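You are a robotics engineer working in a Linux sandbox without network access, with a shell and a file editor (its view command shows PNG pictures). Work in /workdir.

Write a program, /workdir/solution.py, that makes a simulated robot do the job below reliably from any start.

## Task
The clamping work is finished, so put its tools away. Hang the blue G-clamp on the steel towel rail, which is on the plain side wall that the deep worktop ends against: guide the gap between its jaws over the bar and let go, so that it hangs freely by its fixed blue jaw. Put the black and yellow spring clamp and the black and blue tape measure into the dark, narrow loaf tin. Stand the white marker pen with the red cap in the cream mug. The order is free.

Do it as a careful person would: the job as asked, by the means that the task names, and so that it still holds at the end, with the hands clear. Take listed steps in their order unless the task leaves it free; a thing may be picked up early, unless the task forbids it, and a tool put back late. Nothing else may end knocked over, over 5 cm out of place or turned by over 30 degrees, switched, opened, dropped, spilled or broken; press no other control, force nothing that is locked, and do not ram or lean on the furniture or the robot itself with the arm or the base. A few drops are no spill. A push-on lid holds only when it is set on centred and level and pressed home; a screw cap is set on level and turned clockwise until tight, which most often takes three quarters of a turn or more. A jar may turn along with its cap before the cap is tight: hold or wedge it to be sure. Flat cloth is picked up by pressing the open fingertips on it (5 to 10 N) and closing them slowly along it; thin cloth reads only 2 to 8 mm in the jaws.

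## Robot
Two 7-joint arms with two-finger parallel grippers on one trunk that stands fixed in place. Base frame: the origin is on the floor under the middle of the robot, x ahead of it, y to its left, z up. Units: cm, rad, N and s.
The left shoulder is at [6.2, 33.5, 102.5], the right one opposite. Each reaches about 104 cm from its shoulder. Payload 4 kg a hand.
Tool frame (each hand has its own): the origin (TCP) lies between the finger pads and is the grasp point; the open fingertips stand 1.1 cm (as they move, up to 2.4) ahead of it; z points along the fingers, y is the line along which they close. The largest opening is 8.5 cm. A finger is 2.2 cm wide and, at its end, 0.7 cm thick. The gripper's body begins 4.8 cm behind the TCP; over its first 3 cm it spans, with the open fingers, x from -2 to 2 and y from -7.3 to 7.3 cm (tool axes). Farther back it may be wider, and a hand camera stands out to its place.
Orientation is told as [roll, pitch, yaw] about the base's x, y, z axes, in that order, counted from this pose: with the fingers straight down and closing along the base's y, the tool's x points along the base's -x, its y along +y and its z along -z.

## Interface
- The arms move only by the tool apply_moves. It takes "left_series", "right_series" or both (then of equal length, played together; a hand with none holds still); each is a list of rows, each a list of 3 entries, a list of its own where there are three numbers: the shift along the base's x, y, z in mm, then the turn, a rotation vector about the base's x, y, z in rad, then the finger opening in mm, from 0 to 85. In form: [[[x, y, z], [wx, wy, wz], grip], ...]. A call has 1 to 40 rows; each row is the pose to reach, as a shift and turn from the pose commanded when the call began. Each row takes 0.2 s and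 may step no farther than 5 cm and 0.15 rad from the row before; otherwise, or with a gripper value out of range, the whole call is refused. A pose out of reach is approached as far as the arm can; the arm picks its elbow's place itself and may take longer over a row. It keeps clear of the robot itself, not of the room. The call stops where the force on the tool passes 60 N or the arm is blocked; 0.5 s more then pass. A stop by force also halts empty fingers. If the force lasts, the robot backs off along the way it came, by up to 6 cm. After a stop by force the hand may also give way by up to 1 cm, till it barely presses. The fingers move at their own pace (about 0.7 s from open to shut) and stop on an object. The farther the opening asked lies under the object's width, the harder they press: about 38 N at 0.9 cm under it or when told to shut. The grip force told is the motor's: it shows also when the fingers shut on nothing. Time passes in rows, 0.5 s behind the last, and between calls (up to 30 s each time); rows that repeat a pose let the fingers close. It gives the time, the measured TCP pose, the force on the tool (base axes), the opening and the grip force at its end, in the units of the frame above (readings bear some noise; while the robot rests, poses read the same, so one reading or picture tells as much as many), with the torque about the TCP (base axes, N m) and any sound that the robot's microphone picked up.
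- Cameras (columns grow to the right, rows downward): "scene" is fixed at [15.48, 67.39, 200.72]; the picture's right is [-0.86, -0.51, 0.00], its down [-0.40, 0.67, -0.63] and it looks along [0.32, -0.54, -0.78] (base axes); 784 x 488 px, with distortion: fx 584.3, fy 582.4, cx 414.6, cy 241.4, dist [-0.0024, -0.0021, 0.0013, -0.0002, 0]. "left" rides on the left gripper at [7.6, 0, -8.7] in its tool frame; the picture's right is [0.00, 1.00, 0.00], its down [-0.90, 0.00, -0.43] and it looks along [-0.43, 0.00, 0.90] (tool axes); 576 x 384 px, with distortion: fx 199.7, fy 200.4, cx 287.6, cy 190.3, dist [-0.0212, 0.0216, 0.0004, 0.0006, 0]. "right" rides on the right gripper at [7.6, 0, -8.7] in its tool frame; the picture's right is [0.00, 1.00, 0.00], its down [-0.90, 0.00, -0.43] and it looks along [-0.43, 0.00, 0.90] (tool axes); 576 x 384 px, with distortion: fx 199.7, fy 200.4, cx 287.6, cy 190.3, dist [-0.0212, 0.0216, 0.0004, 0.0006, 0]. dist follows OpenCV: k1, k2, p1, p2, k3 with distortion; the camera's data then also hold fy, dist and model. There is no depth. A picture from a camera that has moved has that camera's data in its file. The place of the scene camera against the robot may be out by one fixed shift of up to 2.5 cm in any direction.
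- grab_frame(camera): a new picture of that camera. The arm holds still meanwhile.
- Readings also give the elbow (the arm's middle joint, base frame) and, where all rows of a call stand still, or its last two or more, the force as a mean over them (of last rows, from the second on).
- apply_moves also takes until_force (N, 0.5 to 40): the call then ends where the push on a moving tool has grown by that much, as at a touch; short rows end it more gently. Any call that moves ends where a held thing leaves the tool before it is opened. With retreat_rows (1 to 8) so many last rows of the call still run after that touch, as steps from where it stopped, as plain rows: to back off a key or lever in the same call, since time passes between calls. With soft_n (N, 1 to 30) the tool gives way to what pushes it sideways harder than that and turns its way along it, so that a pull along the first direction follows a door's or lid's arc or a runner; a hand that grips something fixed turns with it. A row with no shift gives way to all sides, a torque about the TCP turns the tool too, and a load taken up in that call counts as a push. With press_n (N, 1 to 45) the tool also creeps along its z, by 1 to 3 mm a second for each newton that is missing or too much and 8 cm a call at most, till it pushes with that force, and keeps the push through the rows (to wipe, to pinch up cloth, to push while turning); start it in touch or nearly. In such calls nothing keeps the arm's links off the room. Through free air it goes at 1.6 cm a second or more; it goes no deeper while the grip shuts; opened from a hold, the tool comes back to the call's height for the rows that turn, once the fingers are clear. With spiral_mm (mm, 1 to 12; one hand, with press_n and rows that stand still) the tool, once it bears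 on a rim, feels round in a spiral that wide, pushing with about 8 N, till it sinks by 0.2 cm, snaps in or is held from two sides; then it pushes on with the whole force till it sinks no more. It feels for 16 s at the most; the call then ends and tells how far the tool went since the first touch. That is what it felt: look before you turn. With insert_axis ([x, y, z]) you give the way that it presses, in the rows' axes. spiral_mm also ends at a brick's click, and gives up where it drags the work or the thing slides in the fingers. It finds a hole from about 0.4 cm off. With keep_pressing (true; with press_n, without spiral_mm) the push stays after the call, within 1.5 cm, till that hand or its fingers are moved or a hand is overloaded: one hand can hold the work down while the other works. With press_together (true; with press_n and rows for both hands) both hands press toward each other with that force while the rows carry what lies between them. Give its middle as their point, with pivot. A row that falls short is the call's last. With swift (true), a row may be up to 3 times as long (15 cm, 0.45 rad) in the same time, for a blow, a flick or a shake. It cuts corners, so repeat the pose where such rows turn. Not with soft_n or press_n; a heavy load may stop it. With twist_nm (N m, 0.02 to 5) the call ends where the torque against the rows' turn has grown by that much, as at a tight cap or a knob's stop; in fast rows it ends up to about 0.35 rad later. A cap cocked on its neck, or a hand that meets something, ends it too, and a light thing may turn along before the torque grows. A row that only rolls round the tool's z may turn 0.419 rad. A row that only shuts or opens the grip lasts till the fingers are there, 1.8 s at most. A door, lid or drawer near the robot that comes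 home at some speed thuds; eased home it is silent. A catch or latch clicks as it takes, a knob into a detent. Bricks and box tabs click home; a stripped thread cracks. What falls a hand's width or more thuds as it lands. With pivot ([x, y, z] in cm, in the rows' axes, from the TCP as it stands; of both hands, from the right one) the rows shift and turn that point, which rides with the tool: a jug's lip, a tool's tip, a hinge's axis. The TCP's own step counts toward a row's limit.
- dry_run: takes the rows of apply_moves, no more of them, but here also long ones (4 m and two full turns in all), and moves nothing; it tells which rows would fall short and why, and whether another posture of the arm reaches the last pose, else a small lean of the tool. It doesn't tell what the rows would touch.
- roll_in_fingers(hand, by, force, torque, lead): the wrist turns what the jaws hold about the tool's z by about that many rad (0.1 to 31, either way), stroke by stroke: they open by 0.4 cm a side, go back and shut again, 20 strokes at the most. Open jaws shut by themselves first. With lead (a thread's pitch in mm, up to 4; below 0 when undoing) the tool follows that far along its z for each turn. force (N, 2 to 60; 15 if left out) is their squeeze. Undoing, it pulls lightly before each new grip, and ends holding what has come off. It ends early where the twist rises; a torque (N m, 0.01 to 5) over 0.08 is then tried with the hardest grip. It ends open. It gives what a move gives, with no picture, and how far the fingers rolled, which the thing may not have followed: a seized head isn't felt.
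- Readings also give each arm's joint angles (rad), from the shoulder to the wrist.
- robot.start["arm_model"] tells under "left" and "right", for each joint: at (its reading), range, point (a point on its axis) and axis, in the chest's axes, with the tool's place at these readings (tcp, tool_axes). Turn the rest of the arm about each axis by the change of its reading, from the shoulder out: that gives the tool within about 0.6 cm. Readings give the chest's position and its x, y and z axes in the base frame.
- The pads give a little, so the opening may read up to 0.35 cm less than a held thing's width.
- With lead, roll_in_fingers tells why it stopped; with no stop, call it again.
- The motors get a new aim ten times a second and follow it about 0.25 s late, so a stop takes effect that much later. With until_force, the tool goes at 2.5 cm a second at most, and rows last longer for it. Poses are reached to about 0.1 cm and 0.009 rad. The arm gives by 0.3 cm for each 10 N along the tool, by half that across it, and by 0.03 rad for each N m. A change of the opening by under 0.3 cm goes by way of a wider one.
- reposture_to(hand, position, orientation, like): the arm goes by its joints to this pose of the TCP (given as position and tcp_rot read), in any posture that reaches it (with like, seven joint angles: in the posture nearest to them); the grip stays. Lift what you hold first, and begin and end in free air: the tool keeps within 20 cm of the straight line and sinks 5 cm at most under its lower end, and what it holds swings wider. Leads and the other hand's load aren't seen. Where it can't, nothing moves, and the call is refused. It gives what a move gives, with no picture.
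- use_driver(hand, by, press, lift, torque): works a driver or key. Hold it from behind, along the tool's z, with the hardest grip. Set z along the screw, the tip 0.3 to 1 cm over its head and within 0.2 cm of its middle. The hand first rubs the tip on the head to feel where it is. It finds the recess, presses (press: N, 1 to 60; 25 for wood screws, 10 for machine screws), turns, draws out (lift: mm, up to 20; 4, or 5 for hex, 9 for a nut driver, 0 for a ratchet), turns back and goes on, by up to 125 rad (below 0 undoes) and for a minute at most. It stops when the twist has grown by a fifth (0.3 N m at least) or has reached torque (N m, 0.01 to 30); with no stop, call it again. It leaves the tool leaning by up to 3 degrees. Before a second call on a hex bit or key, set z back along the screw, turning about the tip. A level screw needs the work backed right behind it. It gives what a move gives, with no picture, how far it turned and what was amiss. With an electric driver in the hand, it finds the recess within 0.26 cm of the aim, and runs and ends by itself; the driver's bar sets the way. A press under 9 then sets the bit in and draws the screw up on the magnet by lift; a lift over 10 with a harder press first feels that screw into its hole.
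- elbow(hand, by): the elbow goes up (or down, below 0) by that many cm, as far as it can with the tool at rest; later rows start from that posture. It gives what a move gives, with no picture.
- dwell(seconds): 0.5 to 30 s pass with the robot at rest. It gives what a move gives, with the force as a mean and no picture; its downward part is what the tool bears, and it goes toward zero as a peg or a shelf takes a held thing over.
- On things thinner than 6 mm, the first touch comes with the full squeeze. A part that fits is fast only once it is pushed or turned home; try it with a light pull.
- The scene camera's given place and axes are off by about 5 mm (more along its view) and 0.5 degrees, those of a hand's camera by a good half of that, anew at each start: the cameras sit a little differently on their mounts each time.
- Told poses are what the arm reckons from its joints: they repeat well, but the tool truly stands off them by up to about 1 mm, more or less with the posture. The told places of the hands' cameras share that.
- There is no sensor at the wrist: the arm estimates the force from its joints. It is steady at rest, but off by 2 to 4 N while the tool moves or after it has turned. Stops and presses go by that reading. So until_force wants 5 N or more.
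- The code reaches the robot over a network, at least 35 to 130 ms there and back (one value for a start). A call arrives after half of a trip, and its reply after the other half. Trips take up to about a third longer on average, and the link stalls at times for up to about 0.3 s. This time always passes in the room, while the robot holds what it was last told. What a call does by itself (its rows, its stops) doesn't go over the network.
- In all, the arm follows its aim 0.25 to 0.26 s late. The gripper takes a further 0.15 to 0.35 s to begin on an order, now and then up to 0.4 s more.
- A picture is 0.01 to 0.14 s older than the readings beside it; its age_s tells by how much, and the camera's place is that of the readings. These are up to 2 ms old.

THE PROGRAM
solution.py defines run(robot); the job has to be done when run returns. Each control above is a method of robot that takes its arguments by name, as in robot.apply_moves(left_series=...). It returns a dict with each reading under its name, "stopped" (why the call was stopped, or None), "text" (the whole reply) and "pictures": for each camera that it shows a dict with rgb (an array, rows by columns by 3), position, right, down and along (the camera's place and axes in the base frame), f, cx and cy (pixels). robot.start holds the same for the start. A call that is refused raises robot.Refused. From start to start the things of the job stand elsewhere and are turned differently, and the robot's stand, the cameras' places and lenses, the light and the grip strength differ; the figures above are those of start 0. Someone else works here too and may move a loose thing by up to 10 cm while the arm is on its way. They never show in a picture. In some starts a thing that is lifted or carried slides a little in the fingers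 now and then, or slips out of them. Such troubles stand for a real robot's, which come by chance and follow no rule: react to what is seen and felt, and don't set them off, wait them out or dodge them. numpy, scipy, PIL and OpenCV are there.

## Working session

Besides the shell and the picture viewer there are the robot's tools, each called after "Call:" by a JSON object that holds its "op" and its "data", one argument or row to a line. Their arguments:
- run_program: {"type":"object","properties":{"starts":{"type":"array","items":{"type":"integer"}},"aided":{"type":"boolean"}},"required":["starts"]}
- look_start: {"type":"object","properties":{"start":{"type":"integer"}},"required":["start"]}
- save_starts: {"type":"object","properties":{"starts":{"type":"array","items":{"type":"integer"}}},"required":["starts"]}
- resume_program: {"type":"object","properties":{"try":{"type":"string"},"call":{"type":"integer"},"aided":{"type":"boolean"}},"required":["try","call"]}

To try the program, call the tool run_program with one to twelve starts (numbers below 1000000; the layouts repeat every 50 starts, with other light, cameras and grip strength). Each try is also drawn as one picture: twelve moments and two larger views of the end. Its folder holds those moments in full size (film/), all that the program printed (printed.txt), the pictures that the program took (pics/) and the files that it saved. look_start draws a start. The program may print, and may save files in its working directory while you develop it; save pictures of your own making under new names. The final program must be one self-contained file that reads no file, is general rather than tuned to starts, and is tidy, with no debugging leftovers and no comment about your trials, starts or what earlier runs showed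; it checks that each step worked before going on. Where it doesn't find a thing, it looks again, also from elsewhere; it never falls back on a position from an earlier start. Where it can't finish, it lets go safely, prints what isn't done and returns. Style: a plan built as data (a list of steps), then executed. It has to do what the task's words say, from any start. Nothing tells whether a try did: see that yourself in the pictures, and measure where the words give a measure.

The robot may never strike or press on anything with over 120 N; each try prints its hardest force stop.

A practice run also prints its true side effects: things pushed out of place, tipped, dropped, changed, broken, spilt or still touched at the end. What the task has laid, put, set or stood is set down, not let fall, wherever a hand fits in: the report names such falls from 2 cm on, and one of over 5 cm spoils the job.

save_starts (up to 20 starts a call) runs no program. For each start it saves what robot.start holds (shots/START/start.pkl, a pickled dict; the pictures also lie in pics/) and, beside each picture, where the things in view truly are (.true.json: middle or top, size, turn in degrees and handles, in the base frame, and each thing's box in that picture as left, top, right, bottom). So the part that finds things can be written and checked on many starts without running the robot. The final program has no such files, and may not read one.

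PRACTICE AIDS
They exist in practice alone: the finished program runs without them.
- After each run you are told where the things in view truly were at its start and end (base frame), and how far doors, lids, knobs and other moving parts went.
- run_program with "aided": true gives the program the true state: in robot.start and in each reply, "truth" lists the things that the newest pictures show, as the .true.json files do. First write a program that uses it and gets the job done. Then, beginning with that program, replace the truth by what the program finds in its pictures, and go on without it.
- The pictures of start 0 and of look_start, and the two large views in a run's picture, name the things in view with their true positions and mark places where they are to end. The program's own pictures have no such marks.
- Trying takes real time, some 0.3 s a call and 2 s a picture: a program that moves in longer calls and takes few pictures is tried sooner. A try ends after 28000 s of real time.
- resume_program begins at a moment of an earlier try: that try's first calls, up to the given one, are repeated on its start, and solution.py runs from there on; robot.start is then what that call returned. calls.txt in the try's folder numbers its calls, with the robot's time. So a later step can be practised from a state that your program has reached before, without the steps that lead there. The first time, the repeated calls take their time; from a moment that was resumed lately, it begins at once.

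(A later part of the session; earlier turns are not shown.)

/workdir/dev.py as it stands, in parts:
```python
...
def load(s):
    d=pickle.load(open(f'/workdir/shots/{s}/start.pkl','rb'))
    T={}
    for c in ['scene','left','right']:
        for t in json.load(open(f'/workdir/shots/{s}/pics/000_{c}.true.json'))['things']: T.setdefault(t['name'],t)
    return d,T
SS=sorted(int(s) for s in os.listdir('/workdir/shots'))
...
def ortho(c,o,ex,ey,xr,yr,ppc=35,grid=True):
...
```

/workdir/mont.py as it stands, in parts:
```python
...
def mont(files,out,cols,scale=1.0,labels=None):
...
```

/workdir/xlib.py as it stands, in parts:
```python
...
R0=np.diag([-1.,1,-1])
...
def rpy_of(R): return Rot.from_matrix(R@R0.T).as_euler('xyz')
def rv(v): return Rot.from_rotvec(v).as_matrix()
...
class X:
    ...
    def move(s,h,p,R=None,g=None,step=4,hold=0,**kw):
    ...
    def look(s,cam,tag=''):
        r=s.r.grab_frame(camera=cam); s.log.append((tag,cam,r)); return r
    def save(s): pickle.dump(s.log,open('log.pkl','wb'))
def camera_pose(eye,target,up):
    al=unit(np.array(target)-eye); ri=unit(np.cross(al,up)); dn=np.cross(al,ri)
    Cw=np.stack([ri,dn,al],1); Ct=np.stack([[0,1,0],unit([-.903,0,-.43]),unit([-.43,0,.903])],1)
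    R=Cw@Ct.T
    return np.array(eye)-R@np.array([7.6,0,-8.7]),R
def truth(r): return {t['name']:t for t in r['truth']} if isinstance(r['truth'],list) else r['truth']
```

Call:
{"op": "run_program", "data": {
  "starts": [0]
}}

```text
start 0: the program ran to its end; ended at 41 s after 20 calls; force stops 0; side effects: none; picture: runs/004_start0/film.png
truly, at the start (base frame, cm): spring clamp middle [77.7, 9.8, 91.2], turned -90.0 degrees; loaf tin middle [89.0, 20.0, 93.5], turned -90.0 degrees; tape measure middle [74.1, 25.3, 93.3], turned 121.0 degrees; marker pen middle [75.3, 48.5, 90.9], turned -52.0 degrees; mug top [88.0, 42.0, 90.7], turned 90.0 degrees; g clamp middle [80.9, -6.9, 91.3], turned -168.0 degrees; towel rail top [35.0, -57.5, 110.7], turned -90.0 degrees
truly, at the end (base frame, cm): spring clamp middle [77.7, 9.8, 91.2], turned -90.0 degrees; loaf tin middle [89.0, 20.0, 93.5], turned -90.0 degrees; tape measure middle [74.1, 25.3, 93.3], turned 121.0 degrees; marker pen middle [75.3, 48.5, 90.9], turned -52.0 degrees; g clamp middle [80.9, -6.9, 91.3], turned -168.0 degrees; towel rail top [35.0, -57.5, 110.7], turned -90.0 degrees
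rep 1.5 None [42.01, -13.99, 120.01] [0.0, 0.002, 0.0] [0.304, 0.26, -0.267, 1.07, 0.07, 1.82, 2.597] [16.31, -30.4, 143.2]
time_s: 1.5
left_position: [33.16, 17.73, 122.34]
left_tcp_rot: [0.0, 0.0, -0.002]
left_ft_force: [1.0, -1.4, -0.3]
left_ft_torque: [0.32, 0.25, 0.01]
left_gripper_width: 8.51
left_gripper_force: 0.1
left_joint angles: [0.353, 0.028, -0.161, 1.262, 0.003, 1.852, 2.63]
left_elbow: [7.19, 33.19, 144.5]
right_position: [42.01, -13.99, 120.01]
right_tcp_rot: [0.0, 0.002, 0.0]
right_ft_force: [-0.9, -0.9, -1.4]
right_ft_torque: [0.12, -0.19, -0.09]
right_gripper_width: 8.51
right_gripper_force: 0.0
right_joint angles: [0.304, 0.26, -0.267, 1.07, 0.07, 1.82, 2.597]
right_elbow: [16.31, -30.4, 143.2]
chest position: [0.03, 0.0, 102.48]
chest axes: [[1.0, 0.0, 0.0], [0.0, 1.0, 0.0], [0.0, 0.0, 1.0]]
[ 42.           4.87761828 130.12131779] [[ 0.          1.          0.        ]
 [ 0.42993358  0.         -0.90286052]
 [-0.90286052  0.         -0.42993358]]
rep 14.3 None [42.03, 4.84, 130.11] [-0.004, -1.129, -1.573] [0.021, 0.112, 0.024, 1.491, -1.133, 1.564, -1.541] [10.71, 33.41, 144.29]
rep 19.4 None [42.01, -13.99, 119.94] [-0.002, 0.003, -1.567] [0.651, 0.243, 0.253, 1.087, -0.066, 1.819, 1.152] [14.49, -27.19, 143.32]
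right move [ 42. -14. 120.] err 0.06 None [0.651, 0.243, 0.253, 1.087, -0.066, 1.819, 1.152] [14.49, -27.19, 143.32] 8.51 [-0.5, -2.5, -2.7] t 20.4
right move [ 42. -14. 120.] err 0.06 None [0.651, 0.243, 0.253, 1.087, -0.066, 1.819, 1.152] [14.49, -27.19, 143.32] 5.64 [-0.3, -2.5, -2.7] t 22.1
right move [ 42. -14. 120.] err 0.06 None [0.651, 0.243, 0.253, 1.087, -0.066, 1.819, 1.152] [14.49, -27.19, 143.32] 1.72 [-0.3, -2.3, -2.8] t 24.1
rep 34.2 None [42.04, -13.99, 119.98] [-0.002, -0.004, 1.574] [0.731, 0.244, 0.368, 1.093, -0.093, 1.817, -1.963] [14.1, -26.49, 143.32]
rep 36.6 None [41.97, -13.98, 120.06] [0.005, -0.002, 1.567] [1.077, 0.304, 0.932, 1.098, -0.255, 1.855, -1.815] [12.89, -21.88, 142.5]
right move [ 42. -14. 112.] err 0.04 None [1.131, 0.283, 0.908, 1.384, -0.223, 1.588, -1.82] [11.91, -22.29, 142.71] 1.72 [-1.5, -2.8, -3.5] t 37.6
right move [ 42. -14. 120.] err 0.06 None [1.063, 0.297, 0.901, 1.1, -0.243, 1.848, -1.826] [12.92, -22.2, 142.59] 1.72 [-2.3, -1.5, -2.2] t 38.6
right move [ 42. -14. 120.] err 0.03 None [1.059, 0.298, 0.901, 1.1, -0.244, 1.85, -1.824] [12.97, -22.19, 142.51] 1.72 [-2.8, -1.8, -1.7] t 41.4
```

```bash
cd /workdir; python3 -c "
from dev import *; from mont import mont
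L=pickle.load(open('runs/004_start0/log.pkl','rb'))
P=[r['pictures'][c] for _,c,r in L]
for i,(t,c,r) in enumerate(L): print(i,t,np.round(P[i]['position'],1))
o=lambda i,dy:ortho(P[i],[42,-14+dy,120],[1,0,0],[0,0,1],(-12,12),(-4,24),21)
mont([o(0,0),o(3,1.5),o(5,1.5),o(8,3)],'view/a.png',4)
"
```

```text
0 side [ 42.1  15.9 127. ]
1 front85 [ 42.1  15.9 127. ]
2 own85 [ 42.   -6.4 128.6]
3 front56 [ 42.1  15.9 127. ]
4 own56 [ 42.   -6.4 128.6]
5 front17 [ 42.1  15.9 127. ]
6 own17 [ 42.   -6.4 128.6]
7  [ 15.5  67.4 200.7]
8 back [ 42.1  15.9 127. ]
```

View /workdir/view/a.png

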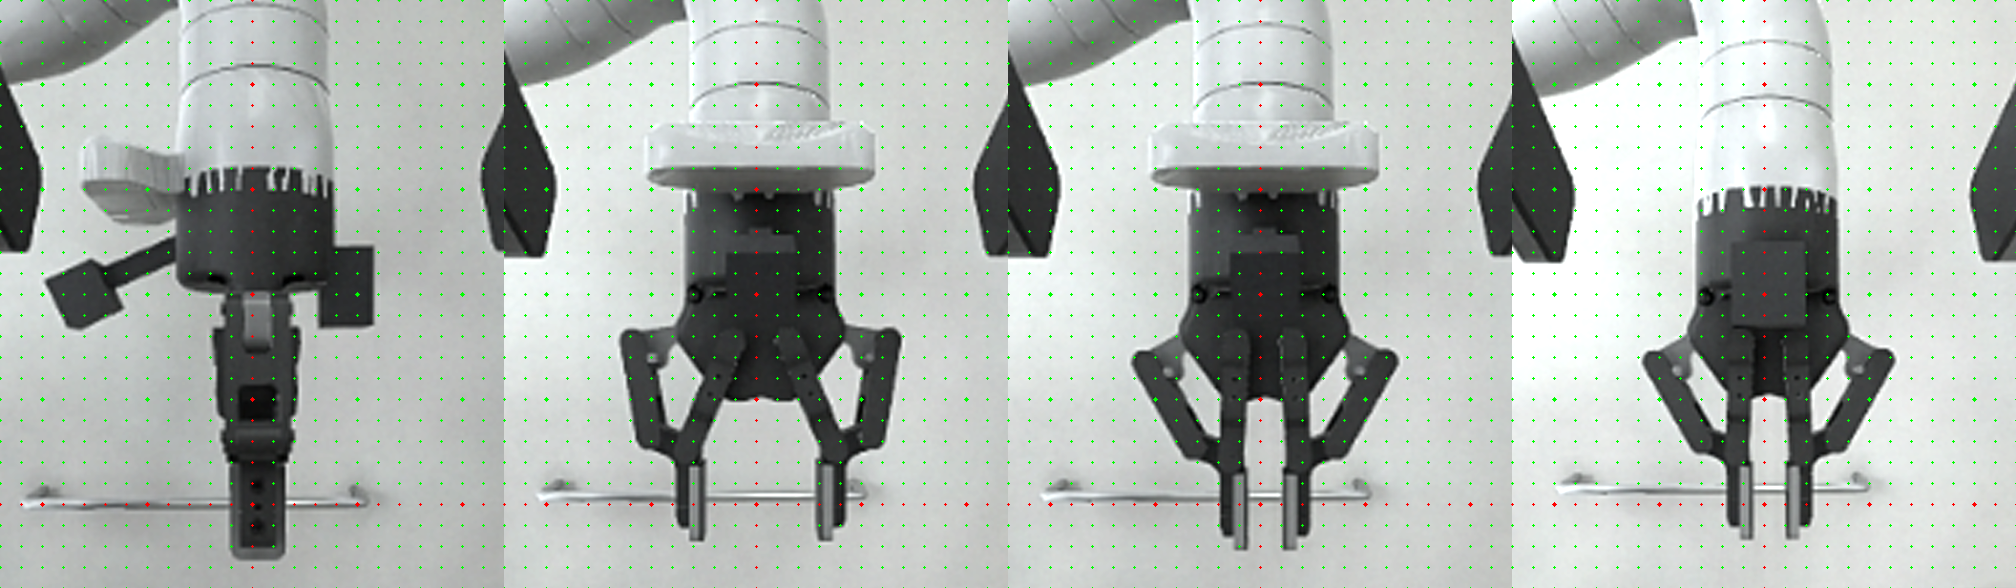

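```bash
mkdir -p /workdir/src; cd /workdir; cat > src/a_geometry.py <<'E'
"""Puts the clamping tools away: G-clamp on the towel rail, spring clamp and
tape measure in the loaf tin, marker pen in the mug.

Lengths are in cm, angles in rad. A pose is a 4 x 4 matrix in the base frame.
"""
import itertools
from dataclasses import dataclass, field

import cv2
import numpy as np
from scipy.spatial.transform import Rotation

HANDS = ("left", "right")
WORKTOP = 90.0
X, Y, Z = np.eye(3)
FINGERS_DOWN = np.diag([-1.0, 1.0, -1.0, 1.0])


class Setback(Exception):
    """A step did not work out; the message says what was seen or felt."""


# ---------------------------------------------------------------- geometry

def unit(v):
    v = np.asarray(v, float)
    return v / (np.linalg.norm(v, axis=-1, keepdims=True) + 1e-12)


def wrap(angle):
    return (angle + np.pi) % (2 * np.pi) - np.pi


def shift(*offset):
    """Translation by (x, y, z), or by each vector of an array."""
    offset = np.asarray(offset[0] if len(offset) == 1 else offset, float)
    pose = np.tile(np.eye(4), offset.shape[:-1] + (1, 1))
    pose[..., :3, 3] = offset
    return pose


def turn(axis, angle):
    """Rotation about a unit axis by an angle, or by each angle of an array."""
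    cross = np.zeros((4, 4))
    cross[:3, :3] = np.cross(np.eye(3), axis)
    angle = np.asarray(angle, float)[..., None, None]
    return np.eye(4) + np.sin(angle) * cross + (1 - np.cos(angle)) * (cross @ cross)


def flat(x, y, yaw, z=WORKTOP):
    return shift(x, y, z) @ turn(Z, yaw)


def inverse(pose):
    result = np.zeros_like(pose)
    result[..., :3, :3] = np.swapaxes(pose[..., :3, :3], -1, -2)
    result[..., :3, 3:] = -result[..., :3, :3] @ pose[..., :3, 3:]
    result[..., 3, 3] = 1
    return result


def carry(pose, points):
    """Points given in a pose's frame, as seen from outside it."""
    return points @ np.swapaxes(pose[..., :3, :3], -1, -2) + pose[..., None, :3, 3]


def yaw_of(pose):
    return np.arctan2(pose[1, 0], pose[0, 0])


def twist(start, end):
    """Shift and rotation vector that lead from one pose to another."""
    rotation = end[..., :3, :3] @ np.swapaxes(start[..., :3, :3], -1, -2)
    vector = Rotation.from_matrix(rotation.reshape(-1, 3, 3)).as_rotvec()
    return end[..., :3, 3] - start[..., :3, 3], vector.reshape(rotation.shape[:-1])


def apart(a, b):
    """Distance and angle between two poses."""
    offset, vector = twist(a, b)
    return np.linalg.norm(offset, axis=-1), np.linalg.norm(vector, axis=-1)


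def between(start, end, step, angle_step):
    """Evenly spaced poses after start, up to and including end."""
    offset, vector = twist(start, end)
    count = int(max(1, np.ceil(np.linalg.norm(offset) / step), np.ceil(np.linalg.norm(vector) / angle_step)))
    share = np.arange(1, count + 1)[:, None] / count
    poses = shift(start[:3, 3] + share * offset)
    poses[:, :3, :3] = Rotation.from_rotvec(share * vector).as_matrix() @ start[:3, :3]
    return poses


def combinations(*choices):
    """One array per list of choices, together covering every combination."""
    return [grid.ravel() for grid in np.meshgrid(*choices, indexing="ij")]


def beads(points, radius, spacing):
    """Balls (x, y, z, radius) strung along a polyline."""
    points = np.asarray(points, float)
    run = np.r_[0, np.cumsum(np.linalg.norm(np.diff(points, axis=0), axis=1))]
    places = np.linspace(0, run[-1], int(np.ceil(run[-1] / spacing)) + 1)
    columns = [np.interp(places, run, column) for column in points.T]
    return np.stack(columns + [np.full(len(places), radius)], axis=1)


@dataclass
class Box:
    pose: np.ndarray
    half: tuple
    rounding: float = 0.0

    def distance(self, points):
        excess = np.abs((points - self.pose[:3, 3]) @ self.pose[:3, :3]) - self.half
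        outside = np.maximum(excess, 0)
        inside = np.minimum(np.maximum(np.maximum(excess[..., 0], excess[..., 1]), excess[..., 2]), 0)
        return np.sqrt(np.einsum("...i,...i", outside, outside)) + inside - self.rounding


def gap(centres, radii, obstacles):
    """Least distance of each set of balls from the obstacles."""
    least = np.full(centres.shape[:-2], 99.0)
    for obstacle in obstacles:
        least = np.minimum(least, (obstacle.distance(centres) - radii).min(axis=-1))
    return least


def clearance(poses, balls, obstacles):
    """Least distance from the obstacles of balls that ride on each pose."""
    return gap(carry(poses, balls[:, :3]), balls[:, 3], obstacles)
E
cat > src/b_robot.py <<'E'


# ------------------------------------------------------- the robot's shape

CAMERA_IN_TOOL = np.array([[0, -0.903, -0.43, 7.6], [1, 0, 0, 0], [0, -0.43, 0.903, -8.7], [0, 0, 0, 1]])
HAND_BODY = np.array([
    [0, 1.2, -6.6, 1.9], [0, -1.2, -6.6, 1.9], [0, 1.9, -8.6, 2.3], [0, -1.9, -8.6, 2.3],
    [0, 0, -12.3, 4.3], [0, 0, -16, 4.0], [0, 0, -20, 4.0], [0, 0, -24.5, 4.4],
    [8.1, 0, -10, 2.5], [-4.3, 0, -10.3, 2.8],
    [6, -3.3, -15.3, 2.4], [6, 0, -15.3, 2.4], [6, 3.3, -15.3, 2.4]])
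TRUNK = [Box(shift(4.5, 0, 71), (13, 47, 3)), Box(shift(0, 0, 35), (0, 0, 35), 10),
         Box(shift(-4, 0, 112), (0, 0, 38), 3), Box(shift(-3, 0, 155), (7, 13, 9))]


def fingertip(opening):
    """How far the fingertips stand ahead of the TCP; the linkage swings them forward as it shuts."""
    return np.sqrt(5.75 ** 2 - (opening / 2 - 0.57) ** 2) - 3.3


def finger_balls(opening, spacing=1.3):
    """Balls along the edges of both fingers and their linkages."""
    tip, inner = fingertip(opening), opening / 2
    swing = np.arctan2(tip + 3.3, inner - 0.57) - 0.99
    knuckle = [inner + 2.5, tip - 5.1]
    crank = [3.06 + 3.17 * np.cos(swing), 3.17 * np.sin(swing) - 8.35]
    outlines = [(1.1, 0.0, [[inner, tip - 3.7], [inner, tip]]),
                (1.1, 0.0, [[inner + 0.7, tip], [inner + 0.7, tip - 0.3]]),
                (0.6, 0.55, [[inner + 0.8, tip - 1.2], [inner + 0.8, tip - 4.0]]),
                (1.1, 0.65, [[inner + 1.3, tip - 4.5], knuckle]),
                (1.3, 0.7, [knuckle, crank])]
    return np.vstack([beads([[sx * half, sy * y, z] for y, z in line], radius, spacing)
                      for half, radius, line in outlines for sx in (-1, 1) for sy in (-1, 1)])


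def hand_balls(opening, spacing=1.3):
    return np.vstack([finger_balls(opening, spacing), HAND_BODY])


class Arm:
    """Kinematics of one arm; every method works on whole arrays of postures or poses."""

    SWIVELS = np.radians(np.arange(-90, 91, 15))
    LINKS = [(1, 3, 0.0, 7.0), (1, 3, 0.2, 6.0), (1, 3, 0.4, 5.5), (1, 3, 0.6, 5.5), (1, 3, 0.8, 6.0),
             (1, 3, 1.0, 7.0), (3, 5, 0.25, 6.0), (3, 5, 0.5, 5.0), (3, 5, 0.75, 5.0), (3, 5, 1.0, 6.0)]
    RADII = np.array([link[3] for link in LINKS])

    def __init__(self, model, chest):
        self.points = np.array(model["point"] + [model["tcp"]], float)
        self.axes = unit(model["axis"])
        self.low, self.high = np.array(model["range"]).T
        tool = np.array(model["tool_axes"]).T
        for i, angle in enumerate(model["at"]):
            back = turn(self.axes[i], -angle)[:3, :3]
            self.points[i + 1:] = (self.points[i + 1:] - self.points[i]) @ back.T + self.points[i]
            self.axes[i + 1:] = self.axes[i + 1:] @ back.T
            tool = back @ tool
        self.points += chest
        self.tool = Rotation.from_matrix(tool).as_matrix()
        self.shoulder = np.r_[self.points[0, :2], self.points[1, 2]]
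        self.upper, self.fore, self.hand = np.diff(self.points[[1, 3, 5, 7], 2])
        self.sense = np.sign(self.axes.sum(axis=1))

    def chain(self, q):
        """Joint places, joint axes and tool pose."""
        rotation = np.broadcast_to(np.eye(3), q.shape[:-1] + (3, 3))
        places, axes = [np.broadcast_to(self.points[0], q.shape[:-1] + (3,))], []
        for i in range(7):
            axes.append(rotation @ self.axes[i])
            rotation = rotation @ turn(self.axes[i], q[..., i])[..., :3, :3]
            places.append(places[-1] + rotation @ (self.points[i + 1] - self.points[i]))
        pose = shift(places[-1])
        pose[..., :3, :3] = rotation @ self.tool
        return np.stack(places, axis=-2), np.stack(axes, axis=-2), pose

    def links(self, places):
        """Centres of the balls that cover the arm from shoulder to wrist."""
        return np.stack([(1 - share) * places[..., a, :] + share * places[..., b, :]
                         for a, b, share, _ in self.LINKS], axis=-2)

    def slack(self, poses):
        """How far the wrist is from being too far from, or too near to, the shoulder."""
        span = np.linalg.norm(poses[..., :3, 3] - self.hand * poses[..., :3, 2] - self.shoulder, axis=-1)
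        return np.minimum(self.upper + self.fore - span, span - 25.0)

    def margin(self, q):
        """Least angle left to a joint's end."""
        return np.minimum(q - self.low, self.high - q).min(axis=-1)

    def postures(self, poses):
        """Approximate postures for each pose: every elbow swivel, shoulder flip and wrist flip."""
        poses = poses[:, None]
        line = poses[..., :3, 3] - self.hand * poses[..., :3, 2] - self.shoulder
        span = np.linalg.norm(line, axis=-1, keepdims=True)
        line = line / span
        rise = np.arccos(np.clip((self.upper ** 2 + span ** 2 - self.fore ** 2) / (2 * self.upper * span), -1, 1))
        bend = np.arccos(np.clip((span ** 2 - self.upper ** 2 - self.fore ** 2) / (2 * self.upper * self.fore), -1, 1))
        side = unit(np.cross(line, Z))
        out = np.cos(self.SWIVELS)[:, None] * np.cross(side, line) + np.sin(self.SWIVELS)[:, None] * side
        upper, hinge = np.cos(rise) * line + np.sin(rise) * out, np.cross(out, line)
        shoulder = np.stack([np.cross(hinge, upper), hinge, upper], axis=-1)
        forearm = shoulder @ turn(Y, bend[..., 0])[..., :3, :3]
        wrist = np.swapaxes(forearm, -1, -2) @ poses[..., :3, :3] @ self.tool.T
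        bend = np.broadcast_to(bend, upper.shape[:-1] + (1,))
        branches = [np.concatenate([self._euler(shoulder, a), bend, self._euler(wrist, b)], axis=-1)
                    for a in (1, -1) for b in (1, -1)]
        return wrap(np.concatenate(branches, axis=1) * self.sense)

    @staticmethod
    def _euler(m, sign):
        return np.stack([np.arctan2(sign * m[..., 1, 2], sign * m[..., 0, 2]),
                         sign * np.arccos(np.clip(m[..., 2, 2], -1, 1)),
                         np.arctan2(sign * m[..., 2, 1], -sign * m[..., 2, 0])], axis=-1)

    def follow(self, q, poses, rounds=4):
        """The postures nearest to q that reach the poses, and whether they do."""
        for _ in range(rounds):
            places, axes, pose = self.chain(q)
            offset, vector = twist(pose, poses)
            jacobian = np.concatenate([np.cross(axes, places[..., 7:, :] - places[..., :7, :]) / 30, axes], axis=-1)
            error = np.concatenate([offset / 30, vector], axis=-1)[..., None]
            normal = np.swapaxes(jacobian, -1, -2) @ jacobian + 1e-3 * np.eye(6)
            q = q + np.clip((jacobian @ np.linalg.solve(normal, error))[..., 0], -0.4, 0.4)
        distance, angle = apart(self.chain(q)[2], poses)
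        return q, (distance < 0.25) & (angle < 0.02)
E
cat > study.py <<'E'
exec(open('src/a_geometry.py').read()+open('src/b_robot.py').read())
from dev import load,SS
import time
np.set_printoptions(precision=2,suppress=True,linewidth=200)
d,T=load(0)
arms={h:Arm(d['arm_model'][h],np.array(d['chest position'])) for h in HANDS}
def tp(t,z=WORKTOP):
    c=t.get('centre',t.get('top')); return flat(c[0],c[1],np.radians(t['yaw']),z)
def reach(arm,poses,obst):
    ok=arm.slack(poses)>1.0
    out=np.zeros(len(poses),bool)
    if ok.any():
        q=arm.postures(poses[ok]); m=arm.margin(q)>0.12
        q=q[:,:13]; m=m.reshape(len(q),4,13).any(1)
        pl=arm.chain(q)[0]
        c=gap(arm.links(pl)[...,1:,:],Arm.RADII[1:],obst)>2
        out[ok]=(m&c).any(1)
    return out
if __name__=='__main__':
  for h in HANDS:
    q=np.array(d[h+'_joint angles']); P=arms[h].chain(q)[2]; print(P[:3,3],d[h+'_position'])
    qs=arms[h].postures(P[None])[0]; e=apart(arms[h].chain(qs)[2],P); print(e[0].max(),e[1].max()); q2,ok=arms[h].follow(qs,np.tile(P,(len(qs),1,1))); print(ok.mean())
  names=[];G=[]
  for nm,(x,y,a) in {'spine':(2.0,3.75,0),'arm':(-3.6,0.3,np.pi/2),'corner':(-2.7,2.8,np.pi/4)}.items():
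    for lean in (-45,-30,-15,0,15,30,45,55):
        for fl in (0,1):
            names.append((nm,lean,fl)); G.append(flat(x,y,a,1.3)@turn(Y,np.radians(lean))@FINGERS_DOWN@turn(Z,np.pi*fl)@shift(0,0,-1.2))
  G=np.array(G); hb=hand_balls(4.0)
  for s in SS:
    d,T=load(s)
    rail=tp(T['towel rail'],110)@turn(Z,np.pi/2)
    room=[Box(rail@shift(0,-58.5,0),(300,50,300)),Box(rail@shift(74,60,-65),(40,80,45))]+TRUNK
    bar=[Box(rail,(20,0,0),.8),Box(rail@shift(20,-4,0),(0,4,0),.8),Box(rail@shift(-20,-4,0),(0,4,0),.8)]
    hang=np.zeros(len(G),int)
    for u in (-12,-6,0,6,12,15):
        O=rail@shift(u,0,0)@turn(Y,-np.pi/2)@shift(-6.9,-1,-1.25)
        ok=np.ones(len(G),bool)
        for D in (shift(0,0,0),shift(1.7,0,0),shift(1.7,7,0)):
            P=O@D@G; ok&=reach(arms['right'],P,room+bar)&(clearance(P,hb,room+bar)>.7)
        hang+=ok
    O=tp(T['g clamp']); pick={h:reach(arms[h],O@G,room)&(clearance(O@G,HAND_BODY,room)>1.5) for h in HANDS}
    direct=[names[i] for i in np.nonzero((hang>0)&pick['right'])[0]]
    dist=lambda n,h:np.linalg.norm(tp(T[n])[:2,3]-arms[h].shoulder[:2]) if n in T else 0
    print(s,int(T['loaf tin']['yaw']+90),'hang',(hang>0).sum(),'pickL/R',pick['left'].sum(),pick['right'].sum(),'direct',len(direct),sorted({n[0][:2]+str(n[1]) for n in direct})[:5],'dist g %.0f/%.0f'%(dist('g clamp','left'),dist('g clamp','right')),*['%s %.0f'%(n[:2],dist(n,'left')) for n in ('spring clamp','tape measure','marker pen','loaf tin','mug')])
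    if s in(0,1,14,29): print('   ',sorted({n[0][:2]+str(n[1]) for n,k in zip(names,hang) if k}))
E
time python3 study.py
```

```text
[ 33.18  17.7  122.32] [33.16, 17.73, 122.33]
2.475905270420839 0.0003626107506733144
1.0
[ 35.29 -13.1  117.64] [35.24, -13.06, 117.68]
2.4874552971573993 0.0003359210432251261
1.0
0 0 hang 0 pickL/R 3 11 direct 0 [] dist g 85/79 sp 75 ta 69 ma 71 lo 84 mu 82
    []
1 45 hang 16 pickL/R 4 0 direct 0 [] dist g 83/92 sp 67 ta 42 ma 38 lo 58 mu 47
    ['ar0', 'ar15', 'ar30', 'ar45', 'ar55', 'co0', 'sp-15', 'sp-30', 'sp-45']
2 0 hang 9 pickL/R 0 5 direct 0 [] dist g 98/78 sp 79 ta 72 ma 72 lo 86 mu 0
3 0 hang 10 pickL/R 16 34 direct 9 ['ar0', 'ar15', 'co0', 'sp-15', 'sp-30'] dist g 78/63 sp 59 ta 56 ma 63 lo 68 mu 54
4 0 hang 12 pickL/R 6 36 direct 11 ['ar0', 'ar15', 'ar30', 'co0', 'sp-15'] dist g 85/56 sp 64 ta 53 ma 50 lo 69 mu 64
5 45 hang 16 pickL/R 8 6 direct 0 [] dist g 78/84 sp 59 ta 28 ma 39 lo 51 mu 40
6 45 hang 16 pickL/R 27 4 direct 0 [] dist g 61/81 sp 39 ta 32 ma 27 lo 44 mu 39
7 45 hang 14 pickL/R 34 4 direct 0 [] dist g 55/81 sp 33 ta 28 ma 35 lo 42 mu 0
8 45 hang 16 pickL/R 34 4 direct 3 ['sp-30', 'sp-45'] dist g 60/82 sp 39 ta 27 ma 37 lo 44 mu 44
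9 45 hang 16 pickL/R 25 9 direct 5 ['ar30', 'ar45', 'ar55'] dist g 66/84 sp 43 ta 32 ma 38 lo 49 mu 44
10 45 hang 16 pickL/R 27 6 direct 3 ['sp-30', 'sp-45'] dist g 69/82 sp 50 ta 30 ma 37 lo 51 mu 38
11 45 hang 16 pickL/R 22 8 direct 4 ['ar30', 'ar45', 'ar55'] dist g 68/80 sp 42 ta 29 ma 24 lo 44 mu 32
12 0 hang 12 pickL/R 2 28 direct 10 ['ar0', 'ar15', 'ar30', 'co0', 'sp-15'] dist g 94/66 sp 75 ta 70 ma 68 lo 80 mu 75
13 45 hang 16 pickL/R 0 2 direct 0 [] dist g 85/88 sp 58 ta 37 ma 44 lo 57 mu 34
14 0 hang 12 pickL/R 5 33 direct 10 ['ar0', 'ar15', 'ar30', 'co0', 'sp-15'] dist g 78/58 sp 60 ta 52 ma 56 lo 64 mu 66
    ['ar0', 'ar15', 'ar30', 'co0', 'sp-15', 'sp-30', 'sp-45']
15 45 hang 15 pickL/R 34 3 direct 0 [] dist g 60/89 sp 44 ta 37 ma 42 lo 52 mu 0
16 0 hang 10 pickL/R 17 31 direct 8 ['ar0', 'ar15', 'co0', 'sp-15', 'sp-30'] dist g 70/65 sp 59 ta 53 ma 61 lo 68 mu 64
17 45 hang 16 pickL/R 4 7 direct 5 ['ar30', 'ar45', 'ar55'] dist g 88/87 sp 63 ta 43 ma 40 lo 57 mu 42
18 45 hang 16 pickL/R 31 4 direct 0 [] dist g 61/85 sp 43 ta 36 ma 48 lo 49 mu 42
19 0 hang 12 pickL/R 16 28 direct 11 ['ar0', 'ar15', 'ar30', 'co0', 'sp-15'] dist g 74/60 sp 57 ta 52 ma 59 lo 64 mu 62
20 45 hang 16 pickL/R 4 1 direct 0 [] dist g 87/95 sp 64 ta 48 ma 52 lo 65 mu 49
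21 0 hang 12 pickL/R 1 26 direct 5 ['ar0', 'co0', 'sp-15'] dist g 93/62 sp 71 ta 63 ma 56 lo 76 mu 67
22 0 hang 12 pickL/R 2 35 direct 11 ['ar0', 'ar15', 'ar30', 'co0', 'sp-15'] dist g 90/61 sp 66 ta 57 ma 62 lo 74 mu 69
23 0 hang 12 pickL/R 3 34 direct 8 ['ar0', 'ar15', 'ar30', 'co0', 'sp-15'] dist g 85/57 sp 62 ta 52 ma 50 lo 67 mu 62
24 45 hang 16 pickL/R 27 1 direct 0 [] dist g 67/92 sp 47 ta 37 ma 45 lo 53 mu 49
25 45 hang 16 pickL/R 30 8 direct 4 ['ar30', 'ar45', 'ar55'] dist g 61/81 sp 41 ta 30 ma 31 lo 44 mu 42
26 45 hang 16 pickL/R 34 8 direct 4 ['sp-30', 'sp-45'] dist g 61/83 sp 49 ta 35 ma 37 lo 52 mu 48
27 45 hang 16 pickL/R 28 9 direct 0 [] dist g 62/85 sp 43 ta 43 ma 50 lo 49 mu 39
28 45 hang 16 pickL/R 35 1 direct 1 ['sp-45'] dist g 59/88 sp 40 ta 29 ma 40 lo 47 mu 0
29 0 hang 14 pickL/R 21 39 direct 13 ['ar0', 'ar15', 'ar30', 'ar45', 'co0'] dist g 70/51 sp 54 ta 45 ma 52 lo 61 mu 61
    ['ar0', 'ar15', 'ar30', 'ar45', 'co0', 'sp-15', 'sp-30', 'sp-45']
30 0 hang 12 pickL/R 0 35 direct 8 ['ar0', 'ar15', 'ar30', 'co0', 'sp-15'] dist g 89/59 sp 71 ta 59 ma 59 lo 76 mu 54
31 45 hang 16 pickL/R 4 6 direct 0 [] dist g 84/86 sp 58 ta 40 ma 36 lo 57 mu 39
32 0 hang 12 pickL/R 5 35 direct 8 ['ar0', 'ar15', 'ar30', 'co0', 'sp-15'] dist g 82/60 sp 68 ta 56 ma 65 lo 74 mu 62
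33 45 hang 16 pickL/R 2 1 direct 0 [] dist g 84/97 sp 65 ta 48 ma 35 lo 65 mu 48
34 45 hang 16 pickL/R 16 2 direct 2 ['ar45', 'ar55'] dist g 76/92 sp 59 ta 39 ma 52 lo 55 mu 51
35 45 hang 16 pickL/R 22 4 direct 2 ['ar45', 'ar55'] dist g 66/90 sp 47 ta 40 ma 50 lo 53 mu 44
36 45 hang 16 pickL/R 17 5 direct 4 ['ar55', 'sp-30', 'sp-45'] dist g 74/81 sp 49 ta 37 ma 28 lo 51 mu 40
37 45 hang 16 pickL/R 10 6 direct 4 ['ar30', 'ar45', 'ar55'] dist g 81/86 sp 58 ta 46 ma 35 lo 57 mu 36
38 45 hang 16 pickL/R 25 1 direct 0 [] dist g 61/84 sp 40 ta 33 ma 49 lo 47 mu 47
39 45 hang 16 pickL/R 24 2 direct 0 [] dist g 70/90 sp 45 ta 39 ma 42 lo 53 mu 52
real	0m6.525s
user	0m6.253s
sys	0m0.193s
```

```bash
cd /workdir; cat > e3.py <<'E'
def run(robot):
    x=X(robot); T=truth(robot.start)
    def rep(h,p,R):
        r=robot.reposture_to(hand=h,position=list(map(float,p)),orientation=rpy_of(R).tolist())
        x.last=r; x.p[h]=np.array(p,float); x.R[h]=R
    def pick(h,p,yaw,g,lean=0,roll=0):
        R=rv([0,0,yaw])@rv([0,lean,0])@rv([roll,0,0])@R0
        rep(h,np.array(p)+[0,0,13],R)
        x.move(h,np.array(p)-R[:,2]*6,g=g); x.look(h,'hover')
        x.move(h,p,step=1,until_force=8)
        x.move(h,p,g=0,hold=2); x.look(h,'shut')
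        print('grip',x.last[h+'_gripper_width'],x.last[h+'_gripper_force'])
        x.move(h,np.array(p)+[0,0,14],step=2); x.look(h,'lifted')
        r=robot.dwell(seconds=1); print(r[h+'_ft_force'],r[h+'_ft_torque'],r[h+'_gripper_width'])
    def at(t,u,v,z):
        a=np.radians(t['yaw']); c=t['centre']
        return [c[0]+u*np.cos(a)-v*np.sin(a),c[1]+u*np.sin(a)+v*np.cos(a),z]
    x.move('right',[35,-30,120])
    for eye,tg in [([36,19,99],[49.3,19,91]),([37,8,97],[50,8,88]),([40,30,101],[49.3,19,91])]:
        p,R=camera_pose(np.array(eye,float),tg,[0,0,-1]); print(p)
        if p[2]<97.5: p=p+[0,0,97.5-p[2]]
        x.move('left',p+[0,0,6],R); x.move('left',p,R); x.look('left','tape side')
    x.move('left',[35,25,120],R0)
    t=T['g clamp']
    pick('right',at(t,1.5,3.75,92.6),np.radians(t['yaw'])-np.pi,50)
    R=x.R['right']
    x.move('right',[45,-10,112])
    for eye in ([42,12,114],[48,9,122]):
        p,Rc=camera_pose(np.array(eye,float),[47,-10,108],[0,0,-1])
        rep('left',p,Rc); x.look('left','g side'); x.look('right','own')
    x.move('right',[45,-10,112],rv([0,0,-np.pi/2])@R);
    p,Rc=camera_pose(np.array([45,10,112.]),[45,-10,108],[0,0,-1]); rep('left',p,Rc); x.look('left','g side'); x.look('right','own'); x.look('scene')
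    x.move('left',x.p['left']+[-5,15,5])
    x.move('right',np.array(at(t,1.5,3.75,102.6)),R); x.move('right',at(t,1.5,3.75,92.7),step=1.5); x.move('right',x.p['right'],g=50,hold=1); x.move('right',x.p['right']+[0,0,14]); x.move('right',[35,-30,120])
    t=T['spring clamp']
    pick('left',at(t,-2,-2.15-2.6,92.7),np.radians(t['yaw'])+np.radians(13),35)
    x.look('scene')
    x.move('left',x.p['left']+[0,0,-13.8],step=1.5); x.move('left',x.p['left'],g=35,hold=1); x.move('left',x.p['left']+[0,0,12]); x.look('left','after')
    pick('left',at(t,1.0,-2.15,92.4),np.radians(t['yaw']),70)
    x.look('scene')
    x.move('left',[62,15-2,105]); x.look('left','over tin')
    x.move('left',[64,15-2,102]); x.move('left',[64,15-2,91],step=1,until_force=6); x.look('left','in tin'); x.look('scene')
    print(x.log[-1][2]['truth'][0])
    x.move('left',x.p['left']+[0,0,.5]); x.move('left',x.p['left'],g=65,hold=1); x.move('left',x.p['left']+[-2,0,10]); x.look('left','after')
    x.save()
E
cat xlib.py e3.py > solution.py
```

```text
(no output)
```

Call:
{"op": "run_program", "data": {
  "starts": [29],
  "aided": true
}}

```text
start 29: the program crashed; ended at 46 s after 25 calls; force stops 0; side effects: g clamp is still touched; picture: runs/005_start29/film.png
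truly, at the start (base frame, cm): spring clamp middle [52.7, 4.9, 91.2], turned -90.0 degrees; loaf tin middle [64.0, 15.0, 93.5], turned -90.0 degrees; tape measure middle [49.3, 19.0, 93.3], turned -90.0 degrees; marker pen middle [57.8, 41.5, 90.9], turned 177.0 degrees; mug top [63.3, 52.5, 90.7], turned -2.0 degrees; g clamp middle [54.7, -17.4, 91.3], turned 79.0 degrees; towel rail top [10.0, -62.5, 110.7], turned -90.0 degrees; support batten middle [75.5, -18.0, 92.2], turned -90.0 degrees
truly, at the end (base frame, cm): spring clamp middle [52.7, 4.9, 91.2], turned -90.0 degrees; loaf tin middle [64.0, 15.0, 93.5], turned -90.0 degrees; tape measure middle [49.3, 19.0, 93.3], turned -90.0 degrees; marker pen middle [57.8, 41.5, 90.9], turned 177.0 degrees; g clamp middle [48.5, -12.3, 110.7], turned 79.0 degrees; towel rail top [10.0, -62.5, 110.7], turned -90.0 degrees; left batten screw middle [75.5, -7.0, 93.2], turned -90.0 degrees; middle batten screw middle [75.5, -18.0, 93.2], turned -90.0 degrees; support batten middle [75.5, -18.0, 92.2], turned -90.0 degrees; flat bit middle [74.7, 4.7, 90.3], turned -50.0 degrees; right batten screw middle [75.5, -29.0, 93.2], turned -90.0 degrees
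truly, parts that move: top tool drawer slides from 0 (shut) to 420 (open) mm: 0 at the start, 0 to 0 on the way, 0 at the end; spare battery release button turns from 0 (shut) to 14 (open) degrees: -0 at the start, -0 to -0 on the way, -0 at the end; cleaning cupboard left door turns from 0 (shut) to 100 (open) degrees: 0 at the start, 0 to 0 on the way, 0 at the end
51 [-1.1, 1.1, -0.5] t 3.8
left move [47.1 19.  97.5] err 0.06 None [0.543, 0.106, 0.021, 2.197, 0.738, 0.417, 1.998] [10.11, 31.09, 144.28] 8.51 [-1.4, 0.4, -0.3] t 4.8
[47.92142064  8.         93.23535245]
left move [ 47.9   8.  103.5] err 0.10 None [0.649, 0.194, -0.12, 1.819, 0.529, 0.806, 2.066] [12.7, 28.6, 143.81] 8.51 [-0.4, 1.4, -2.8] t 7.0
left move [47.9  8.  97.5] err 0.07 None [0.681, 0.271, -0.089, 1.939, 0.653, 0.644, 1.904] [14.99, 26.4, 142.99] 8.51 [-1.6, 0.8, -0.3] t 7.9
[47.04805112 21.66359545 97.22119933]
left move [ 47.   21.7 103.5] err 0.07 None [-1.059, 0.773, -1.815, 1.939, 0.792, 0.951, 3.054] [18.99, 58.91, 133.0] 8.51 [0.1, 2.2, -1.8] t 12.2
left move [47.  21.7 97.5] err 0.07 None [-0.993, 0.892, -1.747, 2.061, 1.021, 0.888, 2.885] [22.59, 60.8, 129.39] 8.51 [-0.3, 0.3, -0.3] t 13.9
left move [ 35  25 120] err 0.06 None [-1.0, 0.335, -1.775, 1.356, 0.342, 1.838, 2.449] [12.09, 44.81, 142.4] 8.51 [-0.1, 1.4, -1.7] t 16.1
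right move [ 51.3 -15.2  98.6] err 0.05 None [0.635, 0.482, 0.419, 1.452, -0.202, 1.25, 1.182] [22.21, -21.78, 139.6] 4.99 [-2.5, -0.8, 4.3] t 23.8
right move [ 51.3 -15.2  92.6] err 0.04 None [0.637, 0.545, 0.419, 1.562, -0.243, 1.087, 1.218] [24.0, -20.4, 138.31] 4.99 [1.8, 1.5, 0.8] t 26.8
right move [ 51.3 -15.2  92.6] err 0.06 None [0.637, 0.545, 0.419, 1.562, -0.243, 1.089, 1.218] [24.0, -20.4, 138.31] 2.16 [2.0, 1.5, 0.4] t 28.5
grip 2.16 25.2
right move [ 51.3 -15.2 106.6] err 0.06 None [0.642, 0.443, 0.456, 1.255, -0.195, 1.489, 1.169] [21.0, -22.51, 140.4] 2.16 [0.7, 1.0, -7.0] t 30.6
[1.6, 0.6, -7.1] [0.24, 0.38, -0.14] 2.16
right move [ 45 -10 112] err 0.08 None [0.806, 0.342, 0.424, 1.223, -0.136, 1.606, 0.969] [16.41, -22.99, 142.0] 2.16 [1.5, 0.6, -7.1] t 33.4
Traceback (most recent call last):
  File "solution.py", line 68, in run
    rep('left',p,Rc); x.look('left','g side'); x.look('right','own')
    ~~~^^^^^^^^^^^^^
  File "solution.py", line 42, in rep
    r=robot.reposture_to(hand=h,position=list(map(float,p)),orientation=rpy_of(R).tolist())
Refused: it found no way there; nothing moved
```

```bash
cd /workdir; d=$(ls -d runs/*_start29 | tail -1); grep -v -E "^(left_|right_|chest|time_s)" $d/printed.txt | sed -E 's/\[-?[0-9.]+, -?[0-9.]+, -?[0-9.]+, -?[0-9.]+, -?[0-9.]+, -?[0-9.]+, -?[0-9.]+\] \[[^]]*\]//' | cut -c1-200
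```

```text
right move [ 35 -30 120] err 0.06 None  8.51 [1.8, 0.2, 0.6] t 2.1
[47.13989595 19.         95.9417786 ]
left move [ 47.1  19.  103.5] err 0.09 None  8.51 [-1.1, 1.1, -0.5] t 3.8
left move [47.1 19.  97.5] err 0.06 None  8.51 [-1.4, 0.4, -0.3] t 4.8
[47.92142064  8.         93.23535245]
left move [ 47.9   8.  103.5] err 0.10 None  8.51 [-0.4, 1.4, -2.8] t 7.0
left move [47.9  8.  97.5] err 0.07 None  8.51 [-1.6, 0.8, -0.3] t 7.9
[47.04805112 21.66359545 97.22119933]
left move [ 47.   21.7 103.5] err 0.07 None  8.51 [0.1, 2.2, -1.8] t 12.2
left move [47.  21.7 97.5] err 0.07 None  8.51 [-0.3, 0.3, -0.3] t 13.9
left move [ 35  25 120] err 0.06 None  8.51 [-0.1, 1.4, -1.7] t 16.1
right move [ 51.3 -15.2  98.6] err 0.05 None  4.99 [-2.5, -0.8, 4.3] t 23.8
right move [ 51.3 -15.2  92.6] err 0.04 None  4.99 [1.8, 1.5, 0.8] t 26.8
right move [ 51.3 -15.2  92.6] err 0.06 None  2.16 [2.0, 1.5, 0.4] t 28.5
grip 2.16 25.2
right move [ 51.3 -15.2 106.6] err 0.06 None  2.16 [0.7, 1.0, -7.0] t 30.6
[1.6, 0.6, -7.1] [0.24, 0.38, -0.14] 2.16
right move [ 45 -10 112] err 0.08 None  2.16 [1.5, 0.6, -7.1] t 33.4
Traceback (most recent call last):
  File "solution.py", line 68, in run
    rep('left',p,Rc); x.look('left','g side'); x.look('right','own')
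    ~~~^^^^^^^^^^^^^
  File "solution.py", line 42, in rep
    r=robot.reposture_to(hand=h,position=list(map(float,p)),orientation=rpy_of(R).tolist())
Refused: it found no way there; nothing moved
```

```bash
cd /workdir; cat >> dev.py <<'E'
def pic(path):
    c=json.load(open(path[:-4]+'.json')); c={k:(np.array(v) if isinstance(v,list) else v) for k,v in c.items()}
    c['rgb']=cv2.imread(path)[...,::-1].copy(); return c
E
python3 -c "
from dev import *; from mont import mont; import glob
fs=sorted(glob.glob('runs/005_start29/pics/*.png'))[3:]; print(fs)
P=[pic(f) for f in fs]
ims=[ortho(P[0],[49.3+dy,19,93.3],[0,-1,0],[0,0,1],(-6,6),(-5,5),36) for dy in (-1.6,0)]+[ortho(P[1],[49.3,19,93.3],[0,-1,0],[0,0,1],(-6,6),(-5,5),36)]+[ortho(P[2],[49.3-1.6,19,93.3],[0,-1,0],[0,0,1],(-6,6),(-5,5),36)]
mont(ims+[cv2.resize(p['rgb'][...,::-1],None,fx=.75,fy=.75) for p in (P[1],P[3],P[4],P[5])],'view/a.png',4)
"
```

```text
['runs/005_start29/pics/004_left.png', 'runs/005_start29/pics/008_left.png', 'runs/005_start29/pics/012_left.png', 'runs/005_start29/pics/017_right.png', 'runs/005_start29/pics/021_right.png', 'runs/005_start29/pics/023_right.png', 'runs/005_start29/pics/028_left.png', 'runs/005_start29/pics/029_right.png']
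```

View /workdir/view/a.png

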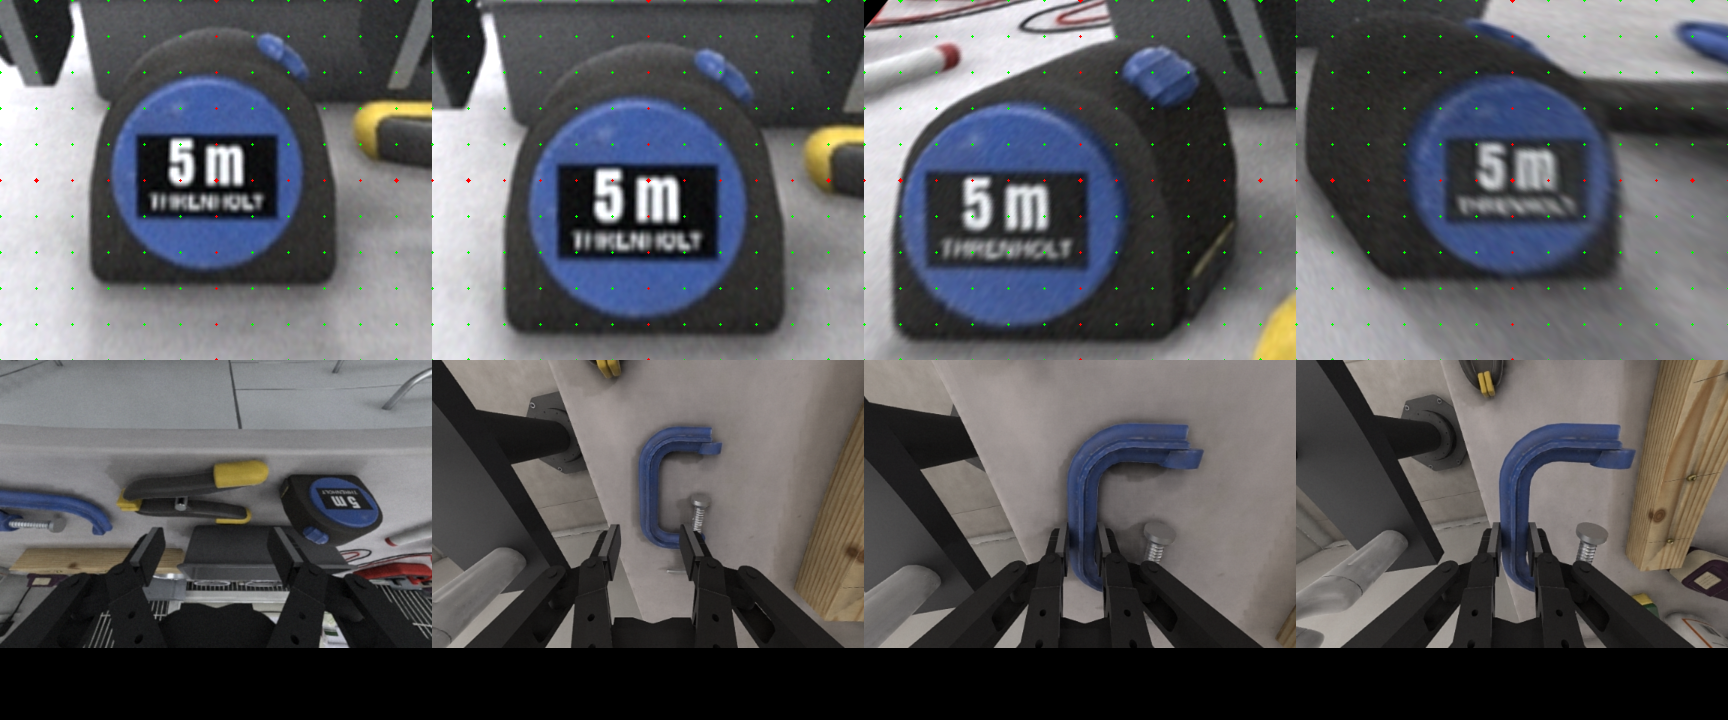

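```bash
cd /workdir; python3 - <<'E'
s=open('e3.py').read()
a=s.index("    x.move('right',[35,-30,120])\n    for eye"); b=s.index("    x.move('right',[45,-10,112],rv")
s=s[:a]+"""    T=dict(T); T['g clamp']=dict(centre=[54.7,-17.4,91.3],yaw=79.); T['spring clamp']=dict(centre=[52.7,4.9,91.2],yaw=-90.)
    t=T['g clamp']; R=x.R['right']; x.g['right']=0
"""+s[b:]
s=s.replace("np.array([45,10,112.])","np.array([45,15,112.])").replace("T=truth(robot.start)","T={}")
s=s.replace("    x.move('right',[45,-10,112],rv([0,0,-np.pi/2])@R);\n","    x.move('right',[45,-10,112],rv([0,0,-1.38])@R);\n")
s=s.replace("x.look('scene')\n    x.move('left',x.p['left']+[-5,15,5])","x.look('scene')\n    x.move('right',[45,-12,112],rv([0,0,-1.38+1.57])@R); x.look('left','g side')\n    rep('left',[35,25,120],R0)")
open('e3.py','w').write(s)
E
cat xlib.py e3.py > solution.py; cat runs/005_start29/calls.txt | tail -8
```

```text
17 28.6 s grab_frame
18 30.6 s apply_moves
19 30.6 s grab_frame
20 32.2 s dwell
21 33.4 s apply_moves
22 45.8 s reposture_to
23 45.9 s grab_frame
24 45.9 s grab_frame
```

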